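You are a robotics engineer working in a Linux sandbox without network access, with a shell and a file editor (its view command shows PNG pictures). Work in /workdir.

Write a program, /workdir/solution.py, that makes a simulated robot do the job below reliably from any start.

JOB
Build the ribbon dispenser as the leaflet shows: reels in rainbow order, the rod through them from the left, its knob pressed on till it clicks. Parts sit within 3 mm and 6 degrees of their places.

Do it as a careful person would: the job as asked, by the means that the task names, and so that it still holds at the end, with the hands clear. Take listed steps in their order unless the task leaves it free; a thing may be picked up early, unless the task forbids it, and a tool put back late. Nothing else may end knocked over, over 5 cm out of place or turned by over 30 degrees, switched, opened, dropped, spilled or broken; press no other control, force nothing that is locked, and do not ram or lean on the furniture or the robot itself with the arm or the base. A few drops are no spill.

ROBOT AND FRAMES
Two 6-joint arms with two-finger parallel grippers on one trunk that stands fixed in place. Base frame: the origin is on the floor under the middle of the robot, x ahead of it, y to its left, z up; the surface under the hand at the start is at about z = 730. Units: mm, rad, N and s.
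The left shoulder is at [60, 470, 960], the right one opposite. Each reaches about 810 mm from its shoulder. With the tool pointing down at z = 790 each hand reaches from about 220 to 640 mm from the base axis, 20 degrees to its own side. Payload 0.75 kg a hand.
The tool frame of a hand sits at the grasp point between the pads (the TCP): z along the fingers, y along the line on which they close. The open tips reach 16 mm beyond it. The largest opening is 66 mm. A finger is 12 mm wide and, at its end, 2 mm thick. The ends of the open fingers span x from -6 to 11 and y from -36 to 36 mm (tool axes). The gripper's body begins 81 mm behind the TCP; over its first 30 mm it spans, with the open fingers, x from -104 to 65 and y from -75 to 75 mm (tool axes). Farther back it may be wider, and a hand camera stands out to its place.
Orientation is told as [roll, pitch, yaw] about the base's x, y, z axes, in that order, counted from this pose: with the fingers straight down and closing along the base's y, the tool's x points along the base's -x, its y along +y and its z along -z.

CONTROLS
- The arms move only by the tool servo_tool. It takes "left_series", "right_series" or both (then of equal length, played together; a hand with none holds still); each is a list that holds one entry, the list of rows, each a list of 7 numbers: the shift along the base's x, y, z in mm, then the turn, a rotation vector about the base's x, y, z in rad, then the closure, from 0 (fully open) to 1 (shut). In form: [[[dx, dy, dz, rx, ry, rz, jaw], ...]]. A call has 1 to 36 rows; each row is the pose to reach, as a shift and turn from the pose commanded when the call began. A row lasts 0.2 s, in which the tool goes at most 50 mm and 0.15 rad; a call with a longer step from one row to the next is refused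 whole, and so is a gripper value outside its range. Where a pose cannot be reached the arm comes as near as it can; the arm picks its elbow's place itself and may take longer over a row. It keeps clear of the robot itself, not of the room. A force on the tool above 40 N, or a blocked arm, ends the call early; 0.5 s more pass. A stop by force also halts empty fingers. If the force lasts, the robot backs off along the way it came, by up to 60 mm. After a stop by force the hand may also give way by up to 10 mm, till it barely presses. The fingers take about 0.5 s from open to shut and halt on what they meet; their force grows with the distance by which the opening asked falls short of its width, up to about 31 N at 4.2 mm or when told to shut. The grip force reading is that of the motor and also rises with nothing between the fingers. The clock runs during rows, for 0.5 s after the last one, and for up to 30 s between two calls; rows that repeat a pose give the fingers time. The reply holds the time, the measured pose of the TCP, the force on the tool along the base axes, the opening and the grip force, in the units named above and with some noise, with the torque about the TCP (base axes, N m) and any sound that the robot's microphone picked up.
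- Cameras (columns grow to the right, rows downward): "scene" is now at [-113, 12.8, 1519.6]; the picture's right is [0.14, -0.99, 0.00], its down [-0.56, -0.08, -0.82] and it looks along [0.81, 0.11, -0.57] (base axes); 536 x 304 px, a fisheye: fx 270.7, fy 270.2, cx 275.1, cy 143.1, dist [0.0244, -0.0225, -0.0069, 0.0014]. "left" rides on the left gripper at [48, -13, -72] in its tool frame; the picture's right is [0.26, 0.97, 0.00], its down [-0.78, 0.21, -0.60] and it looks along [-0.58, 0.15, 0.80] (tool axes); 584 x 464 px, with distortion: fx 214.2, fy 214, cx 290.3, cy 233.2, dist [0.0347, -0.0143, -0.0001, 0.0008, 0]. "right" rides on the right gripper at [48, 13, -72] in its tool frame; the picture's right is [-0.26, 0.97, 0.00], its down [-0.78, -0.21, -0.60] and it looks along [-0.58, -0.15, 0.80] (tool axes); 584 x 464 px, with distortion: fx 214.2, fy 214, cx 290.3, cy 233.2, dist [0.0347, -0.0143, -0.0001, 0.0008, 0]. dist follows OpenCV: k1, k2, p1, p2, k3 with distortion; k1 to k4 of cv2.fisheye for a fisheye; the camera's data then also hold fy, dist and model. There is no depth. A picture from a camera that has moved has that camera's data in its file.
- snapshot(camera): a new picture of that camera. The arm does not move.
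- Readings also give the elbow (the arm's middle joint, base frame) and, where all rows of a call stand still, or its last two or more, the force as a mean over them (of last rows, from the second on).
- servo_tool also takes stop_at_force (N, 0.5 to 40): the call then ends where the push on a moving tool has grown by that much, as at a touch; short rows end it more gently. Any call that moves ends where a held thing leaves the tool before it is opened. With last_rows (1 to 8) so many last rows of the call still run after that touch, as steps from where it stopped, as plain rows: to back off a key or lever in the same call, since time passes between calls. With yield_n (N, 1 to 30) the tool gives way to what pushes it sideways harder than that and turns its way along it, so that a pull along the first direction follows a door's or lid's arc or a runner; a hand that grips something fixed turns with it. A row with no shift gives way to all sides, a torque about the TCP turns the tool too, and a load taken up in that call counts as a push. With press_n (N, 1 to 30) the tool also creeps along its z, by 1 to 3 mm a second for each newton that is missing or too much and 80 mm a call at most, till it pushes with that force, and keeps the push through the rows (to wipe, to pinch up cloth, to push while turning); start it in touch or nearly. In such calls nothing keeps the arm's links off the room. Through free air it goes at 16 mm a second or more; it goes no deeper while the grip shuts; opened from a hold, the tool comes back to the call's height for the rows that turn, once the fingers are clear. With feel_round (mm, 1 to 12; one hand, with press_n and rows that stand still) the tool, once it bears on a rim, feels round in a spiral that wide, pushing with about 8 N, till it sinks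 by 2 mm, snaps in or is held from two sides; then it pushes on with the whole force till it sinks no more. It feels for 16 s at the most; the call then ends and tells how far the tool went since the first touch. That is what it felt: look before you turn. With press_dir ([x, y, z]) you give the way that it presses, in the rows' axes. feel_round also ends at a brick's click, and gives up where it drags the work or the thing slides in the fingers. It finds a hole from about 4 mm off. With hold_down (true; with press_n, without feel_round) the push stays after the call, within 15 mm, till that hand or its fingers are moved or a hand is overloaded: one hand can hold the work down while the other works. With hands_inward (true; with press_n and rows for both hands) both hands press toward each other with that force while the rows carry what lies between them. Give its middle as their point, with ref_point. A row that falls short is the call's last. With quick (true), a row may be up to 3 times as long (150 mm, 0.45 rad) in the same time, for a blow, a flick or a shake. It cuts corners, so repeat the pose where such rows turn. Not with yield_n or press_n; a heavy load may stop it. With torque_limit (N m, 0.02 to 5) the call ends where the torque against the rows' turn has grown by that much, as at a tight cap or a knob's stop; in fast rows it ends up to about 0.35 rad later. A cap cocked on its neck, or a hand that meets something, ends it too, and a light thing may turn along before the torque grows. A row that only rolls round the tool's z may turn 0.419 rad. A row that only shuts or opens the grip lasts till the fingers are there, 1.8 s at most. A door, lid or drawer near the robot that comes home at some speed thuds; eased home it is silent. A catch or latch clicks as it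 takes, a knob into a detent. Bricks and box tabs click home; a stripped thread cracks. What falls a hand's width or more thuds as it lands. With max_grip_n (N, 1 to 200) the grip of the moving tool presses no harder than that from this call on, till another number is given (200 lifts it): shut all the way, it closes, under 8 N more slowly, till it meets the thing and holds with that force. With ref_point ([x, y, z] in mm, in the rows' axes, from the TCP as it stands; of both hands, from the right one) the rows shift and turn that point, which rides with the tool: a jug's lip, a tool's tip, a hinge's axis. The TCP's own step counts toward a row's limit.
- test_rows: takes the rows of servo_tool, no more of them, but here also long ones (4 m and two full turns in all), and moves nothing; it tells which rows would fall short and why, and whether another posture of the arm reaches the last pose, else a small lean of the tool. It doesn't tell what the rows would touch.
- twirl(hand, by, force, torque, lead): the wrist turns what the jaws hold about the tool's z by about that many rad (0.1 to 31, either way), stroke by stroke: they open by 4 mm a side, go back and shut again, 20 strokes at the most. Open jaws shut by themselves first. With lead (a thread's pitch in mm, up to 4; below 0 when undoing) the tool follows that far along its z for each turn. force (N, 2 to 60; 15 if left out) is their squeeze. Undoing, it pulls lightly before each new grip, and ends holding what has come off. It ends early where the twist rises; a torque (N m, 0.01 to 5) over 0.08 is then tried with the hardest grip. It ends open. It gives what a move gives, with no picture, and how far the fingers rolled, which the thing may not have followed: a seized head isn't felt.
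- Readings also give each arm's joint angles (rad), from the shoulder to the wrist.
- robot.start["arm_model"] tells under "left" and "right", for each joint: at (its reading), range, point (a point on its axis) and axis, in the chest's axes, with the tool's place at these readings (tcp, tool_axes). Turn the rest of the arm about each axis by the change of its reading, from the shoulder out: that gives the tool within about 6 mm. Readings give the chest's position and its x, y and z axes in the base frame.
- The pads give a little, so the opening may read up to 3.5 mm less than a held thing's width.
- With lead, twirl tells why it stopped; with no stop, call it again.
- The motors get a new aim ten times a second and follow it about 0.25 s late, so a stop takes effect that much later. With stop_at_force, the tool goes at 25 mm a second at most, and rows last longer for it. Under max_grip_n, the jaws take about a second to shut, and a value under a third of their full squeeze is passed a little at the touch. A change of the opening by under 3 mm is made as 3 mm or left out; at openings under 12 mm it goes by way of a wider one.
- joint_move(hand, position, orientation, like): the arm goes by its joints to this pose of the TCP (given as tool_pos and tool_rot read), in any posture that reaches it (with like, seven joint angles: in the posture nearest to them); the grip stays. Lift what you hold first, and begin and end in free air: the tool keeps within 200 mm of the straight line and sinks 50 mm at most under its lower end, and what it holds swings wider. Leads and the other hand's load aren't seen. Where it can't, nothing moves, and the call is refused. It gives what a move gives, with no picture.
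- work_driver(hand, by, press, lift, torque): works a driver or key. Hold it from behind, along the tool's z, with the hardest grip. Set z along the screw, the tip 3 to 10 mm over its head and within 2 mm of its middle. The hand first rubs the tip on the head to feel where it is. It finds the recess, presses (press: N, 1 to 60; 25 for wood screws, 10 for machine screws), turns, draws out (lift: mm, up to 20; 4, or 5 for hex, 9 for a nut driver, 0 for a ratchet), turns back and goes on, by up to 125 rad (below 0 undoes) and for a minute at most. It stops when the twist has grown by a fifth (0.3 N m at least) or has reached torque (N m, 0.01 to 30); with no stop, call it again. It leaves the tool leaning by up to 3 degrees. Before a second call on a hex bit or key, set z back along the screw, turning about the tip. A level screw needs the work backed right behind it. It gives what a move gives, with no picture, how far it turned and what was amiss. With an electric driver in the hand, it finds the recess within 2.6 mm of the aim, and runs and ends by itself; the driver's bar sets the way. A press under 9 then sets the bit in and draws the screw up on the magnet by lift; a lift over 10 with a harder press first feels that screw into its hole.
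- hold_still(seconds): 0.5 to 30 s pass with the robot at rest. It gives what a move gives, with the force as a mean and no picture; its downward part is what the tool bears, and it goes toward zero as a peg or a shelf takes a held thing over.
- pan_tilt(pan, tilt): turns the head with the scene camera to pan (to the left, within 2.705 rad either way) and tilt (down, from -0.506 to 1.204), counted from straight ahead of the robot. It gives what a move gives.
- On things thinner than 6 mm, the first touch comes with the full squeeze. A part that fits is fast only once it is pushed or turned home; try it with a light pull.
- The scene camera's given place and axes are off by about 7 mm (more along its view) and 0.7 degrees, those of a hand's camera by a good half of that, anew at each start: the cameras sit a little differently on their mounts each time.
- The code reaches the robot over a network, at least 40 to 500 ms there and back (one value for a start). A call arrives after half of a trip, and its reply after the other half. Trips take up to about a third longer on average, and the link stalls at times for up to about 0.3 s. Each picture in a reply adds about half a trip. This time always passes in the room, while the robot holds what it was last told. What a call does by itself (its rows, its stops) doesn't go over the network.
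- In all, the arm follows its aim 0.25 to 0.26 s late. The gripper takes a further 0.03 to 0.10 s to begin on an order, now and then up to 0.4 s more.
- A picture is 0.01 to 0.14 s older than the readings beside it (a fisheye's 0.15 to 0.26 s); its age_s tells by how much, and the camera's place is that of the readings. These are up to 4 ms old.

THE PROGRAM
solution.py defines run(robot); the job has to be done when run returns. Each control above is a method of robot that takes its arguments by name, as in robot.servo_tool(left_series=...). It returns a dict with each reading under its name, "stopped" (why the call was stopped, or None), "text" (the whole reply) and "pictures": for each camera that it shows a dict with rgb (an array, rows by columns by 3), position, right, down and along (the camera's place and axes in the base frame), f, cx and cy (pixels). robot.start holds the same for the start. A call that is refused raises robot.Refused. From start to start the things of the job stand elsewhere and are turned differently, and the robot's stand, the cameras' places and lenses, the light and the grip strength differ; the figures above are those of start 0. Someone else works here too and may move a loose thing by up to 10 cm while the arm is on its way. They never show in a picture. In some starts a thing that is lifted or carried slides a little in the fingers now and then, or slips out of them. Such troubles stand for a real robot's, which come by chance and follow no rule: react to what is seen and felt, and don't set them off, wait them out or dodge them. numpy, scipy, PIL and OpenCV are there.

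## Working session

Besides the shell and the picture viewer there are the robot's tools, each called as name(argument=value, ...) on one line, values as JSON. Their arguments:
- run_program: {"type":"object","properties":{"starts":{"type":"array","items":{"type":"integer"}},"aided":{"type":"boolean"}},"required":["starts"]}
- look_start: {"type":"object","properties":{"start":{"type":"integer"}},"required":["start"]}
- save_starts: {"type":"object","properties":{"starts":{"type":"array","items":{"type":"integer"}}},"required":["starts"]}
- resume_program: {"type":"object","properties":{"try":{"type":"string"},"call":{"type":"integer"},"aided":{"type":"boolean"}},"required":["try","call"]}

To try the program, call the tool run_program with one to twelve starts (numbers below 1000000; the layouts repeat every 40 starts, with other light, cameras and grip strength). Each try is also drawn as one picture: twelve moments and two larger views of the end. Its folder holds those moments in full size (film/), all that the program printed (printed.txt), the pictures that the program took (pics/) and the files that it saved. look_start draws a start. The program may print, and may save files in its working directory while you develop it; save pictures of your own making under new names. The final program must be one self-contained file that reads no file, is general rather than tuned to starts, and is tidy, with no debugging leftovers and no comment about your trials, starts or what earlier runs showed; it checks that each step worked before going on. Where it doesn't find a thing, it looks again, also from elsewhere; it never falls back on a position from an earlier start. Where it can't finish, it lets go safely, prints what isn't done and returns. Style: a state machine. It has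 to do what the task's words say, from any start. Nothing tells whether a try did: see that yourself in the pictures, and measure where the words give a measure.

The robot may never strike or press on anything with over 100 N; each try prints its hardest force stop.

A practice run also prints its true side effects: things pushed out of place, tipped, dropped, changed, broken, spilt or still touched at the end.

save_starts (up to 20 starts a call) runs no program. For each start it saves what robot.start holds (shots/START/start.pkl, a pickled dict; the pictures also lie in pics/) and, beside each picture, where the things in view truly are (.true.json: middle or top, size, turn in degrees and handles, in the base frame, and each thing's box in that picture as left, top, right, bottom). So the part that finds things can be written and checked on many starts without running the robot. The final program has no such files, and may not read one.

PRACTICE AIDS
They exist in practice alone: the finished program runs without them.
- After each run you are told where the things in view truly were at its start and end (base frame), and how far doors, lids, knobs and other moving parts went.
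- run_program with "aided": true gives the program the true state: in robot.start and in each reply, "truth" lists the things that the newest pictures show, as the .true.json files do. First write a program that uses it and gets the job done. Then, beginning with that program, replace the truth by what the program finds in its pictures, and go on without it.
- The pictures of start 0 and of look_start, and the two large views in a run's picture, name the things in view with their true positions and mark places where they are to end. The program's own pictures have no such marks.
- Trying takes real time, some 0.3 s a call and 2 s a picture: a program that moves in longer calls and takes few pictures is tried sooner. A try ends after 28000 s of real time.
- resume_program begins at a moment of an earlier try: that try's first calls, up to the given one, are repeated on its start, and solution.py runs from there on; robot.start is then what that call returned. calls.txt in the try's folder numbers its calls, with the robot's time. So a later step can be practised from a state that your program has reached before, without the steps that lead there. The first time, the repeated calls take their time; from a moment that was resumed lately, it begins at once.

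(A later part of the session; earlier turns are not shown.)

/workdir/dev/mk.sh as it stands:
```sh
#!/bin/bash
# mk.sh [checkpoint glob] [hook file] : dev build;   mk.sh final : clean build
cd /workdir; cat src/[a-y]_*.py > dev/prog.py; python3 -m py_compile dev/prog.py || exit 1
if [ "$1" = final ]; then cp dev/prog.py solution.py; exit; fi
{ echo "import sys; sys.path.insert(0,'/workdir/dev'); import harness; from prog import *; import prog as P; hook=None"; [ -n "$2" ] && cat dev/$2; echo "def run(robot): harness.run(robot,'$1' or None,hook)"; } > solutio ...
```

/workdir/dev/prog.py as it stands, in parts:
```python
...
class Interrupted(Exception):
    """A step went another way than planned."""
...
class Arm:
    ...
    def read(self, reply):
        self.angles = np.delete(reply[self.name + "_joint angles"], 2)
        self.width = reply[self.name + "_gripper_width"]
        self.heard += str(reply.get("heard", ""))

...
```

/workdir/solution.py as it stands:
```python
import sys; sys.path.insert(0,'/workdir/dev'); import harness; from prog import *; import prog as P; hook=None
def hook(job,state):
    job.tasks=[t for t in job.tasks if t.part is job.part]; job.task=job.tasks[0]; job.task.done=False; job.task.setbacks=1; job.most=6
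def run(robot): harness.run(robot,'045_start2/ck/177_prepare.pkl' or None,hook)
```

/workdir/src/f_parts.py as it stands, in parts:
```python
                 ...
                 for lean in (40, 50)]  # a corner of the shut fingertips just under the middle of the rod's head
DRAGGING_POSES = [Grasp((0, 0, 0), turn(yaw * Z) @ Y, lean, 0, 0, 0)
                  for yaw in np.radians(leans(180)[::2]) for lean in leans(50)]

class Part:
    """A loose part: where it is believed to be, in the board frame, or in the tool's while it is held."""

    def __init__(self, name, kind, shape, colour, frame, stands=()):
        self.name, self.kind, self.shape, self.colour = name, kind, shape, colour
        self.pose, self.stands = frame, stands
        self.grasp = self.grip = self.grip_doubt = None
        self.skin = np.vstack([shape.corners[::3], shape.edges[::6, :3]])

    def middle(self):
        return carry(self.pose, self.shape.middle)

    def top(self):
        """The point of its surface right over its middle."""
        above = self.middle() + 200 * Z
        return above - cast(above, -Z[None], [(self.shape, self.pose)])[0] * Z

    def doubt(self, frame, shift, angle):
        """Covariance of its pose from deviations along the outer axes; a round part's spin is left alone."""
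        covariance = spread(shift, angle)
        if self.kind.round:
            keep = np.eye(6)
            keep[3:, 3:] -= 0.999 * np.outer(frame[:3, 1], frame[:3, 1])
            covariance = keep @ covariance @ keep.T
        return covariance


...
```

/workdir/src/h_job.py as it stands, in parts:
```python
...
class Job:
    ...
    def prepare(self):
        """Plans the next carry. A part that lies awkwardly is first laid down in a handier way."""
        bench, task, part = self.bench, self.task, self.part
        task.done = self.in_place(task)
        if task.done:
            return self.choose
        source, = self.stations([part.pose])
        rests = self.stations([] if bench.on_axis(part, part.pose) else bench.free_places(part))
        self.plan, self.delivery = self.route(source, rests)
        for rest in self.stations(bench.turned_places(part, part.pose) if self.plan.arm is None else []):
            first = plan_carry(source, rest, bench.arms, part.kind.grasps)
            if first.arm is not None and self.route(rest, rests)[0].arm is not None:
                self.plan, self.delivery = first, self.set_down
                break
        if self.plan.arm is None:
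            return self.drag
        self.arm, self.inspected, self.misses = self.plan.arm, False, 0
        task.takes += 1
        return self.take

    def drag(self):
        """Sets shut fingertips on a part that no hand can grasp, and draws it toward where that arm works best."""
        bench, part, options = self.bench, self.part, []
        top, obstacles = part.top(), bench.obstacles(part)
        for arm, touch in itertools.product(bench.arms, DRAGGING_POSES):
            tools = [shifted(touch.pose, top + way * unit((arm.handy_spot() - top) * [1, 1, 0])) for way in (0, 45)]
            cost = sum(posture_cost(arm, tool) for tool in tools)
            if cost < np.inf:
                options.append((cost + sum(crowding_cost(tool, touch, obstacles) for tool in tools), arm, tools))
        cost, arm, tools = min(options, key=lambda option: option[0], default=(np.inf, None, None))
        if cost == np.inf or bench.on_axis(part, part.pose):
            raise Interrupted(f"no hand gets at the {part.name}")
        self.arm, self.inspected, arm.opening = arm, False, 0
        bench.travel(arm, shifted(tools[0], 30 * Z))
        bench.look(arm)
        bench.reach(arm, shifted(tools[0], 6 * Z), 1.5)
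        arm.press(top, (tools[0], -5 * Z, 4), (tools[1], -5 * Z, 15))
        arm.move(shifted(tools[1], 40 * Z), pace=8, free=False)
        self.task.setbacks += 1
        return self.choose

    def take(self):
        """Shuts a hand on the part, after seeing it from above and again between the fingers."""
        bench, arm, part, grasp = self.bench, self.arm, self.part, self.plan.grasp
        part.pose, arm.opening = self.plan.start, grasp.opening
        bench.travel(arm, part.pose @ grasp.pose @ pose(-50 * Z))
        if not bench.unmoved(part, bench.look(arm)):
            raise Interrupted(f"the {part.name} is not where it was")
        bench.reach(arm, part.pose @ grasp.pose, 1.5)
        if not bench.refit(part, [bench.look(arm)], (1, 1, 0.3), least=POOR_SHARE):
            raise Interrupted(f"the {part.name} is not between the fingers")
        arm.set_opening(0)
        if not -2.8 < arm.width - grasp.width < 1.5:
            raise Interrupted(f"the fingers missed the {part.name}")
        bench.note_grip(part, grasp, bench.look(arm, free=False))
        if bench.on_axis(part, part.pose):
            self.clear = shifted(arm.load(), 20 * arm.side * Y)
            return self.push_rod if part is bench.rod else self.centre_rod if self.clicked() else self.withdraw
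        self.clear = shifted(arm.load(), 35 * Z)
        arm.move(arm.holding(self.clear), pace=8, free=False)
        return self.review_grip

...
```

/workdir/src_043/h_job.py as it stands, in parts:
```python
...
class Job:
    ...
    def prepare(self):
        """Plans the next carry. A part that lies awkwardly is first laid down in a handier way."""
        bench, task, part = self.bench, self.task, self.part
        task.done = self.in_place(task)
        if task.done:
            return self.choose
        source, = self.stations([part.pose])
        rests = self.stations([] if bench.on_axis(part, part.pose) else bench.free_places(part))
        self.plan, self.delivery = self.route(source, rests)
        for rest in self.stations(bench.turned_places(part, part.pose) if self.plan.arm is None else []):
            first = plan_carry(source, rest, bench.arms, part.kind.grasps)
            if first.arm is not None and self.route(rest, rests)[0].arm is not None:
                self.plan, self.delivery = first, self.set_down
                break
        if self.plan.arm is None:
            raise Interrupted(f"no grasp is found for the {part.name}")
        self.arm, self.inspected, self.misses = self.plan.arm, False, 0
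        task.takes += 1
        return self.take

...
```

View /workdir/v/out.png

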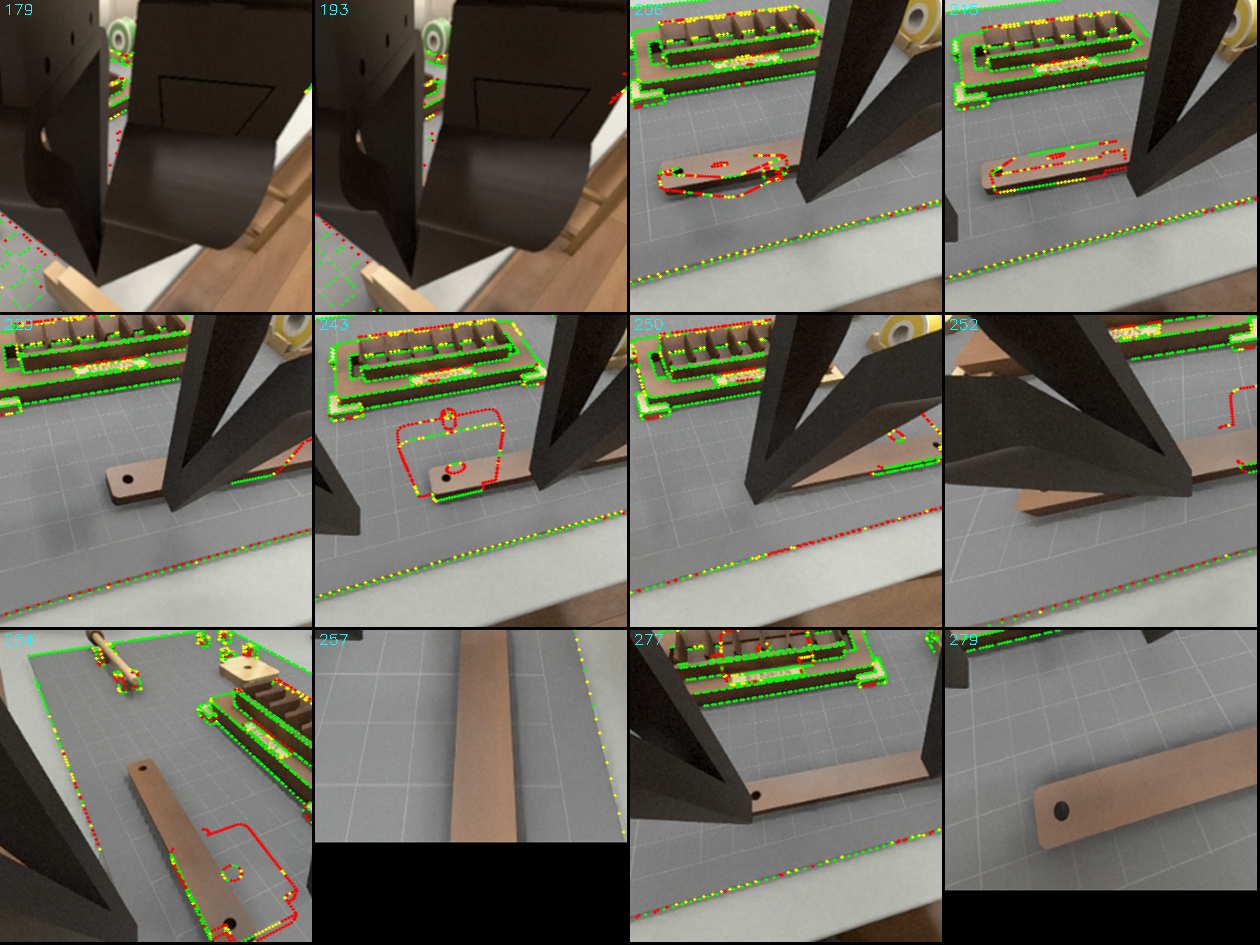

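```bash
cd /workdir/dev; cat ed.py; cat > u.py <<'E'
from ed import *
import re
h=open('/workdir/src/h_job.py').read()
a=h.index('    def drag(self):'); b=h.index('    def take(self):')
h=h[:a]+h[b:]
h=h.replace('            return self.drag\n','            raise Interrupted(f"no grasp is found for the {part.name}")\n')
open('/workdir/src/h_job.py','w').write(h)
f=open('/workdir/src/f_parts.py').read()
a=f.index('DRAGGING_POSES'); b=f.index('\n\nclass Part:')
f=f[:a]+f[b:]
a=f.index('    def top(self):'); b=f.index('    def doubt(self, frame')
f=f[:a]+f[b:]
open('/workdir/src/f_parts.py','w').write(f)
E
PYTHONPATH=. python3 u.py; grep -n "drag\|DRAG\|\.top()" ../src/*; sed -n 52,62p ../src/f_parts.py; cd ..; find runs -name '*.pkl' -delete; du -sh runs; rm -rf src_029 src_034 src_035; cp -r src src_046; dev/mk.sh final; wc solution.py
```

```text
def sub(p,a,b):
    p='/workdir/src/'+p.replace('.py','')+'.py' if '/' not in p else p
    s=open(p).read(); assert s.count(a)==1,(p,s.count(a),a); open(p,'w').write(s.replace(a,b))
def span(p,a,b,new):
    p='/workdir/src/'+p.replace('.py','')+'.py' if '/' not in p else p
    s=open(p).read(); i=s.index(a); j=s.index(b,i+1) if b else len(s); open(p,'w').write(s[:i]+new+s[j:])
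    [Grasp((0, -9, 0), sign * X, sign * lean, depth, 22, 1 - depth / 8)
     for sign in SIGNS for lean in range(-60, 91, 10) for depth in (3, 5, 8)],
    SPINS, [pose((0, 0, 11)), pose((0, 0, 0), ON_FACE.T), pose((0, 0, 19), ON_FACE)], 0.35)
END_GRASPS = [grasp for grasp in KNOB_KIND.grasps if min(grasp.pose[1, 0], grasp.pose[1, 2]) > 0.45]
RAIL_KIND = Kind(
    [Grasp((0, offset, 0), X, lean, depth, 22, abs(offset - 36) / 30 + (lean / 50) ** 2 - depth / 5)
     for offset in (-36, -12, 12, 33, 48) for lean in leans(50) for depth in (-1, 1, 3.4)],
    [pose()] + HALF_TURNS, [pose((0, 0, 5)), pose((0, 0, 11), ON_SIDE)])
BACKING_POSES = [Grasp((0, HEAD_LENGTH, -1.5) + 5.2 * turn(np.radians(-lean) * X) @ Y, -X, lean, 0, 0, 0)
                 for lean in (40, 50)]  # a corner of the shut fingertips just under the middle of the rod's head

1.3G	runs
  2232  13812 112215 solution.py
```

```bash
cd /workdir; cat src/a_geometry.py src/e_arm.py
```

```text
"""Builds the ribbon dispenser with two arms.

All planning is done in the board frame: its origin lies on the mat under the middle of the
dispenser's base, x points away from the robot, y to the left along the rod, z up (mm, rad).
Each hand's camera is located by fitting a model of the kit to its picture; that corrects the
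arm's readings and shows how a part sits in the fingers. A state machine runs the leaflet's steps.
"""
import contextlib
import copy
import functools
import itertools

import cv2
import numpy as np
from scipy.linalg import block_diag
from scipy.ndimage import gaussian_filter1d
from scipy.optimize import linear_sum_assignment
from scipy.spatial import ConvexHull
from scipy.spatial.transform import Rotation

X, Y, Z = np.eye(3)


# ---------------------------------------------------------------- geometry

def unit(v):
    v = np.asarray(v, float)
    return v / (np.linalg.norm(v, axis=-1, keepdims=True) + 1e-12)


def turn(vector):
    """Rotation matrix of a rotation vector."""
    return cv2.Rodrigues(np.asarray(vector, float))[0]


def turn_vector(matrix):
    return Rotation.from_matrix(matrix).as_rotvec()


def nearest_rotation(matrix):
    u, _, vt = np.linalg.svd(matrix)
    return u @ vt


def pose(position=(0, 0, 0), rotation=None):
    result = np.eye(4)
    result[:3, 3] = position
    if rotation is not None:
        result[:3, :3] = rotation
    return result


def inverse(frame):
    return pose(-frame[:3, :3].T @ frame[:3, 3], frame[:3, :3].T)


def carry(frame, points):
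    return np.asarray(points, float) @ frame[:3, :3].T + frame[:3, 3]


def shifted(frame, shift):
    return pose(frame[:3, 3] + shift, frame[:3, :3])


def nudged(frame, change):
    """The frame moved by a shift and a turn about its own origin, both in the outer axes."""
    return pose(frame[:3, 3] + change[:3], turn(change[3:]) @ frame[:3, :3])


def difference(goal, frame):
    """The change that nudges a frame onto the goal."""
    return np.r_[goal[:3, 3] - frame[:3, 3], turn_vector(goal[:3, :3] @ frame[:3, :3].T)]


def sweep(first, last, radius):
    """About how far the points within a radius of a frame go from one pose to another."""
    change = difference(last, first)
    return max(np.linalg.norm(change[:3]), radius * np.linalg.norm(change[3:]))


def between(first, last, share):
    return nudged(first, share * difference(last, first))


def turned_about(frame, point, vector):
    return pose(point, turn(vector)) @ pose(-np.asarray(point, float)) @ frame


def skew(v):
    return np.array([[0, -v[2], v[1]], [v[2], 0, -v[0]], [-v[1], v[0], 0]])


def both(rotation):
    """The 6 x 6 matrix that turns a shift and a turn together."""
    return np.kron(np.eye(2), rotation)


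def spread(shift, angle, rotation=np.eye(3)):
    """Covariance of a pose from deviations in mm and degrees along the given axes."""
    sigma = np.r_[np.broadcast_to(shift, 3), np.radians(np.broadcast_to(angle, 3))]
    return both(rotation) @ np.diag(sigma ** 2) @ both(rotation).T


def degrees_between(a, b):
    return np.degrees(np.arccos(np.clip(np.dot(unit(a), unit(b)), -1, 1)))


# ---------------------------------------------------------------- the arms

UPPER_ARM, ELBOW_OFFSET = np.hypot(300, 59.55), np.arctan2(59.55, 300)
FOREARM, HAND_LENGTH, WRIST_REACH = 300.0, 199.8, 597.0
JOINT_RANGE = np.array([[-3.0, -1.7, 0.3, -2.95, 0.15, -2.95], [3.0, 1.2, 3.0, 2.95, 2.1, 2.95]])
FINGERS_DOWN = np.diag([-1.0, 1.0, -1.0])
FULL_OPENING = 66.0
JOINT_STIFFNESS = np.array([80.0, 220, 220, 120, 150, 100])
TRUNK_EDGE = np.array([118.0, -135.0])
HAND_BALLS = np.array([[-16.0, 0, -19, 49], [-10, 0, -76, 70], [-10, 0, -126, 70]])


class Interrupted(Exception):
    """A step went another way than planned."""


class Halted(Interrupted):
    """The controller ended a move early."""


def about_y(angle):
    c, s = np.cos(angle), np.sin(angle)
    return np.array([[c, 0, s], [0, 1, 0], [-s, 0, c]])


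def about_z(angle):
    c, s = np.cos(angle), np.sin(angle)
    return np.array([[c, -s, 0], [s, c, 0], [0, 0, 1]])


def eased(count):
    """Shares of a way that starts and ends slowly."""
    return (1 - np.cos(np.pi * np.arange(1, count + 1) / count)) / 2


def kalman(state, covariance, rows, gaps, noise):
    gain = covariance @ rows.T @ np.linalg.inv(rows @ covariance @ rows.T + noise)
    return state + gain @ gaps, covariance - gain @ rows @ covariance


class Linkage:
    """The nominal kinematics of one arm, from its shoulder, with the elbow up."""

    def __init__(self, sense):
        self.sense = sense

    def forward(self, q):
        """The tool's pose, and the torque of gravity on each joint in N m."""
        swivel = about_z(self.sense * q[0])
        elbow = swivel @ about_y(q[1] + ELBOW_OFFSET) @ Z * UPPER_ARM
        forearm = swivel @ about_y(q[1] + q[2])
        wrist = elbow + forearm[:, 2] * FOREARM
        rolled = forearm @ about_z(self.sense * q[3])
        axes = rolled @ about_y(q[4]) @ about_z(self.sense * q[5])
        hand, lever = 85 * axes[:, 2], skew(-Z).T * 9.81e-3
        loads = (0, swivel[:, 1] @ lever @ (1.1 * elbow + 1.9 * wrist + hand),
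                 swivel[:, 1] @ lever @ (1.9 * (wrist - elbow) + hand),
                 self.sense * forearm[:, 2] @ lever @ hand, rolled[:, 1] @ lever @ hand, 0)
        return pose(wrist + axes[:, 2] * HAND_LENGTH, axes), np.array(loads)

    def backward(self, tool, reach=WRIST_REACH):
        """Joint angles for a tool pose, and by how much it lies beyond the reach."""
        wrist = tool[:3, 3] - tool[:3, 2] * HAND_LENGTH
        length = np.linalg.norm(wrist)
        span = np.clip(length, 120, reach)
        inner = np.arccos((UPPER_ARM ** 2 + span ** 2 - FOREARM ** 2) / (2 * UPPER_ARM * span))
        bend = np.arccos((span ** 2 - UPPER_ARM ** 2 - FOREARM ** 2) / (2 * UPPER_ARM * FOREARM))
        heading, lean = np.arctan2(wrist[1], wrist[0]), np.arccos(wrist[2] / length) - inner
        m = (about_z(heading) @ about_y(lean + bend)).T @ tool[:3, :3]
        q = np.array([self.sense * heading, lean - ELBOW_OFFSET, bend + ELBOW_OFFSET,
                      self.sense * np.arctan2(m[1, 2], m[0, 2]), np.arccos(np.clip(m[2, 2], -1, 1)),
                      self.sense * np.arctan2(m[2, 1], -m[2, 0])])
        return q, abs(length - span)


class Friction:
    """Learns how far each joint rests from its command, by its load and the way it last moved."""

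    def __init__(self):
        self.weights = 1e-3 * np.array([[0, 0, 2.5, 0], [0, -1.5, 3, 1.1], [0, -1.3, 2, 0.8]] + [[0, 0, 3.5, 0]] * 3)
        sigmas = [[1.5, 0, 1.5, 0], [4, 1.0, 3, 0.4], [4, 1.2, 2, 0.4]] + [[2, 6, 1.5, 1]] * 3
        self.doubts = [np.diag(1e-6 * np.square(sigma)) for sigma in sigmas]
        self.scatter = 1e-6 * np.square([2.0, 3.0, 4.5, 2.0, 4.0, 2.0])

    @staticmethod
    def features(loads, ways):
        return np.c_[np.ones(6), loads, ways, ways * np.abs(loads)]

    def lead(self, loads, ways):
        return (self.weights * self.features(loads, ways)).sum(1)

    def learn(self, loads, ways, leads):
        for j in np.flatnonzero(ways):
            row = self.features(loads, ways)[j]
            gap = np.clip(leads[j] - row @ self.weights[j], -0.015, 0.015)
            drifted = self.doubts[j] + np.diag([2e-7, 0, 5e-8, 0])
            self.weights[j], self.doubts[j] = kalman(self.weights[j], drifted, row[None], np.array([gap]), self.scatter[j])


class Arm:
    """One arm with its hand and camera.

    Its errors (shoulder pose, joint offsets, sag, camera mount) are estimated from located pictures,
    so that tool poses can be read and asked for in the board frame."""

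    def __init__(self, robot, name):
        self.robot, self.name, self.partner = robot, name, None
        self.side = 1 if name == "left" else -1
        self.linkage, self.friction = Linkage(-self.side), Friction()
        start = robot.start
        chest = pose(start["chest position"], nearest_rotation(np.transpose(start["chest axes"])))
        self.shoulder = chest @ pose(start["arm_model"][name]["point"][1])
        self.mount = inverse(self.read_pose(start)) @ View(start["pictures"][name]).given
        self.opening = FULL_OPENING
        self.held, self.force, self.heard, self.trunk_margin = None, np.zeros(3), "", 0
        self.read(start)
        self.command, self.in_step = self.angles, False
        self.place_board(pose())

    def place_board(self, board):
        """Starts the estimate afresh from a rough pose of the board in the robot's frame."""
        self.root = inverse(board) @ self.shoulder
        self.errors = np.zeros(24)
        self.doubt = np.diag(np.square(np.r_[20, 20, 12, 0.006, 0.006, 0.03, [0.012] * 3, [0.05] * 3,
                                             0, 0.001, 0.0015, 0.008, 0.008, 0, [2.6] * 3, [0.005] * 3]))

    def read_pose(self, reply):
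        axes = Rotation.from_euler("xyz", reply[self.name + "_tool_rot"]).as_matrix() @ FINGERS_DOWN
        return pose(reply[self.name + "_tool_pos"], axes)

    def read(self, reply):
        self.angles = np.delete(reply[self.name + "_joint angles"], 2)
        self.width = reply[self.name + "_gripper_width"]
        self.heard += str(reply.get("heard", ""))

    def tool(self, q=None, errors=None):
        """The true tool pose at the given joint readings."""
        q, errors = self.angles if q is None else q, self.errors if errors is None else errors
        true = q + errors[6:12] + errors[12:18] * self.linkage.forward(q)[1]
        return nudged(self.root, errors[:6]) @ self.linkage.forward(true)[0]

    def lens(self, errors=None):
        """The camera's pose on the tool."""
        return nudged(self.mount, (self.errors if errors is None else errors)[18:])

    def joints(self, tool, nearly=False):
        """Joint readings for a true tool pose: None where it is out of reach, unless nearly will do."""
        true, beyond = self.linkage.backward(inverse(nudged(self.root, self.errors[:6])) @ tool)
        if beyond > 0 and not nearly:
            return None
        q = true - self.errors[6:12] - self.errors[12:18] * self.linkage.forward(true)[1]
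        within = np.clip(q, *JOINT_RANGE)
        return within if nearly or (within == q).all() else None

    def handy_spot(self):
        """A point over the table that the hand reaches with ease."""
        return carry(self.root, (400, -self.side * 290, 0))

    def trunk_room(self, q):
        """How far the hand stays off the upper front edge of the beam that carries the shoulders."""
        beyond = carry(self.linkage.forward(q)[0], HAND_BALLS[:, :3])[:, ::2] - TRUNK_EDGE
        return (np.linalg.norm(np.maximum(beyond, 0), axis=1) - HAND_BALLS[:, 3]).min() - self.trunk_margin

    def shun_trunk(self):
        """Backs off the robot's body, and keeps farther from it from now on."""
        self.trunk_margin += np.clip(self.trunk_room(self.angles), 3, 20) + 5
        row = [12, 0, 4, 0, 0, 0, float(1 - self.opening / FULL_OPENING)]
        self.read(self.robot.servo_tool(**{self.name + "_series": [[row, row]]}))

    def expected_camera(self, q, errors):
        """The camera's pose, how it changes with the errors, and the noise that the readings give it."""
        camera = self.tool(q, errors) @ self.lens(errors)
        rows = np.array([difference(self.tool(q, errors + step) @ self.lens(errors + step), camera) / 1e-4
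                         for step in 1e-4 * np.eye(len(errors))]).T
        return camera, rows, rows[:, 6:12] @ rows[:, 6:12].T * 0.0007 ** 2 + spread(0.15, 0.04)

    def snapshot(self):
        """A new picture, with the camera pose expected for it and the covariance of that."""
        reply = self.robot.snapshot(camera=self.name)
        self.heard += str(reply.get("heard", ""))
        view = View(reply["pictures"][self.name])
        read = inverse(self.shoulder) @ view.given @ inverse(self.mount)
        view.angles = self.linkage.backward(read, UPPER_ARM + FOREARM - 0.1)[0]
        if np.abs(view.angles - self.angles).max() > 0.03:
            view.angles = self.angles
        self.doubt[6:12, 6:12] += np.eye(6) * 0.0003 ** 2
        camera, rows, noise = self.expected_camera(view.angles, self.errors)
        return view, camera, rows @ self.doubt @ rows.T + noise

    def calibrate(self, view):
        """Improves the estimate of the arm's errors with a located view."""
        errors = self.errors
        for _ in range(3):
            camera, rows, noise = self.expected_camera(view.angles, errors)
            gaps = difference(view.pose, camera) + rows @ (errors - self.errors)
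            errors, doubt = kalman(self.errors, self.doubt, rows, gaps, noise + 6 * view.covariance)
        self.errors, self.doubt = errors, doubt

    def line(self, goals, pace, start=None):
        """Joint path along straight lines through tool poses, at the given mm a row."""
        path, frame = [], self.tool() if start is None else start
        for goal in goals:
            shares = eased(int(np.ceil(1.4 * sweep(frame, goal, 300) / pace + 1e-6)))
            path += [self.joints(between(frame, goal, share), nearly=True) for share in shares]
            frame = goal
        return path

    def swing(self, first, last):
        """Joint path straight through joint space."""
        length = np.abs((last - first) * [14, 14, 10, 7, 7, 7]).sum()
        return [first + share * (last - first) for share in eased(int(length) + 2)]

    def commands(self, path):
        """Joint commands that make the readings follow a path in spite of friction and gravity."""
        anchor, ways, result = self.angles, np.zeros(6), []
        for q in path:
            moves = np.abs(q - anchor) > 0.0015
            ways = np.where(moves, np.sign(q - anchor), ways)
            anchor = np.where(moves | (ways * (q - anchor) > 0), q, anchor)
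            result.append(anchor + self.friction.lead(self.linkage.forward(anchor)[1], ways))
        self.ways, self.force = ways, np.zeros(3)
        return result

    def commanded_pose(self, command):
        return self.shoulder @ self.linkage.forward(command)[0]

    def rows(self, commands):
        origin = self.commanded_pose(self.command)
        closure = 1 - self.opening / FULL_OPENING
        return [[*difference(self.commanded_pose(q), origin).tolist(), float(closure)] for q in commands]

    def lose_step(self):
        """The controller changed the command itself; it is guessed until the next absolute move."""
        self.command = self.angles + self.friction.lead(self.linkage.forward(self.angles)[1], np.zeros(6))
        self.in_step, self.force = False, np.zeros(3)

    def get_in_step(self):
        """In free air: an absolute move on the spot, after which the command is known again."""
        if not self.in_step:
            self.lose_step()
            goal = self.commanded_pose(self.command)
            angles = Rotation.from_matrix(goal[:3, :3] @ FINGERS_DOWN).as_euler("xyz")
            with contextlib.suppress(self.robot.Refused):
                self.read(self.robot.joint_move(hand=self.name, position=goal[:3, 3].tolist(), orientation=angles.tolist(),
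                                                like=np.insert(self.angles, 2, 0).tolist()))
                self.in_step = True

    def follow(self, path, free=True):
        """Moves along a joint path. In free air the outcome also teaches the friction model."""
        before = path[max(len(path) - 5, 0)] if len(path) > 5 else self.angles
        drive({self: self.commands(path)})
        if free and self.in_step:
            moved = self.ways * (self.angles - before) > 0.003
            self.friction.learn(self.linkage.forward(self.angles)[1], self.ways * moved, self.command - self.angles)

    def move(self, *goals, pace=12.0, free=True):
        self.follow(self.line(goals, pace), free)

    def torques(self, point, force):
        """The joint torques in N m that make the hand push with a force at a point."""
        local = carry(inverse(self.tool()), point)
        speeds = [(carry(self.tool(self.angles + step), local) - point) / 1e-4 for step in 1e-4 * np.eye(6)]
        return 1e-3 * np.array(speeds) @ force

    def pressing(self, point, stages, eager=True):
        """Joint commands for work in touch at a point. Each stage is a tool pose, a force and a number of rows.

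        An eager hand overcomes its friction to go the way it pushes; any other leaves the friction to hold it."""
        frame, last, force, result = self.tool(), self.angles, self.force, []
        for goal, push, count in stages:
            torques = np.linspace(self.torques(point, force), self.torques(point, push), count + 1)[1:]
            for share, torque in zip(np.arange(1, count + 1) / count, torques):
                q = self.joints(between(frame, goal, share), nearly=True)
                ways = np.clip((q - last) / 0.0006 + eager * np.clip(torque / 0.3, -1, 1), -1, 1)
                result.append(q + self.friction.lead(self.linkage.forward(q)[1], ways) + torque / JOINT_STIFFNESS)
                last = q
            frame, force = goal, push
        self.force = force
        return result

    def press(self, point, *stages):
        drive({self: self.pressing(point, stages)})

    def grips(self):
        """Whether the opening is still that of the part in the fingers."""
        return -5 < self.width - self.held.grasp.width < 3.5

    def load(self):
        """The held part's pose by the readings."""
        return self.tool() @ self.held.grip

    def holding(self, frame):
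        """The tool pose that puts the held part at a pose."""
        return frame @ inverse(self.held.grip)

    def set_opening(self, opening):
        self.opening = opening
        drive({self: [self.command]})


class Aim:
    """Leads a held part along a way into a narrow place, trimming out the sideways error that persists."""

    def __init__(self, arm, way, tip):
        self.arm, self.way, self.tip = arm, way, tip
        self.trim = np.zeros(6)

    def go(self, *frames):
        """Moves the part through poses; gives how far it falls short of the last, and how far its tip is beside it."""
        arm, across = self.arm, np.eye(3) - np.outer(self.way, self.way)
        arm.move(*(arm.holding(nudged(frame, self.trim)) for frame in frames), pace=5, free=False)
        error = difference(frames[-1], arm.load())
        short = error[:3] @ self.way
        if short < 3:
            limit = np.repeat([2.5, 0.02], 3)
            self.trim = np.clip(self.trim + 0.6 * np.r_[across @ error[:3], error[3:]], -limit, limit)
        return short, np.linalg.norm(across @ (carry(frames[-1], self.tip) - carry(arm.load(), self.tip)))


def drive(commands):
    """Plays each arm's joint commands together, in rows and calls of the size that the controller takes."""
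    arms = list(commands)
    steps = [np.array([arm.command for arm in arms])]
    for goal in map(np.array, zip(*commands.values())):
        last = steps[-1]
        changes = [difference(arm.commanded_pose(b), arm.commanded_pose(a)) for arm, a, b in zip(arms, last, goal)]
        size = max(max(np.linalg.norm(c[:3]) / 42, np.linalg.norm(c[3:]) / 0.125) for c in changes)
        steps += list(np.linspace(last, goal, int(size) + 2)[1:])
    steps.append(steps[-1])
    for first in range(1, len(steps), 36):
        part = np.array(steps[first:first + 36])
        series = {arm.name + "_series": [arm.rows(part[:, i])] for i, arm in enumerate(arms)}
        reply = arms[0].robot.servo_tool(**series)
        for i, arm in enumerate(arms):
            arm.read(reply)
            arm.command = part[-1, i]
        if reply["stopped"] or "out of reach" in reply["text"]:
            if "robot's body" in reply["text"] and len(arms) == 1:
                arms[0].shun_trunk()
            for arm in (arms[0], arms[0].partner):
                arm.lose_step()
            raise Halted(reply["stopped"] or "a pose was out of reach")
        for arm in arms:
            if arm.held is not None and not arm.grips():
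                raise Interrupted(f"the {arm.held.name} has slipped out")
```

```bash
cd /workdir/dev; ./mk.sh; cat ../solution.py
```

```text
import sys; sys.path.insert(0,'/workdir/dev'); import harness; from prog import *; import prog as P; hook=None
def run(robot): harness.run(robot,'' or None,hook)
```

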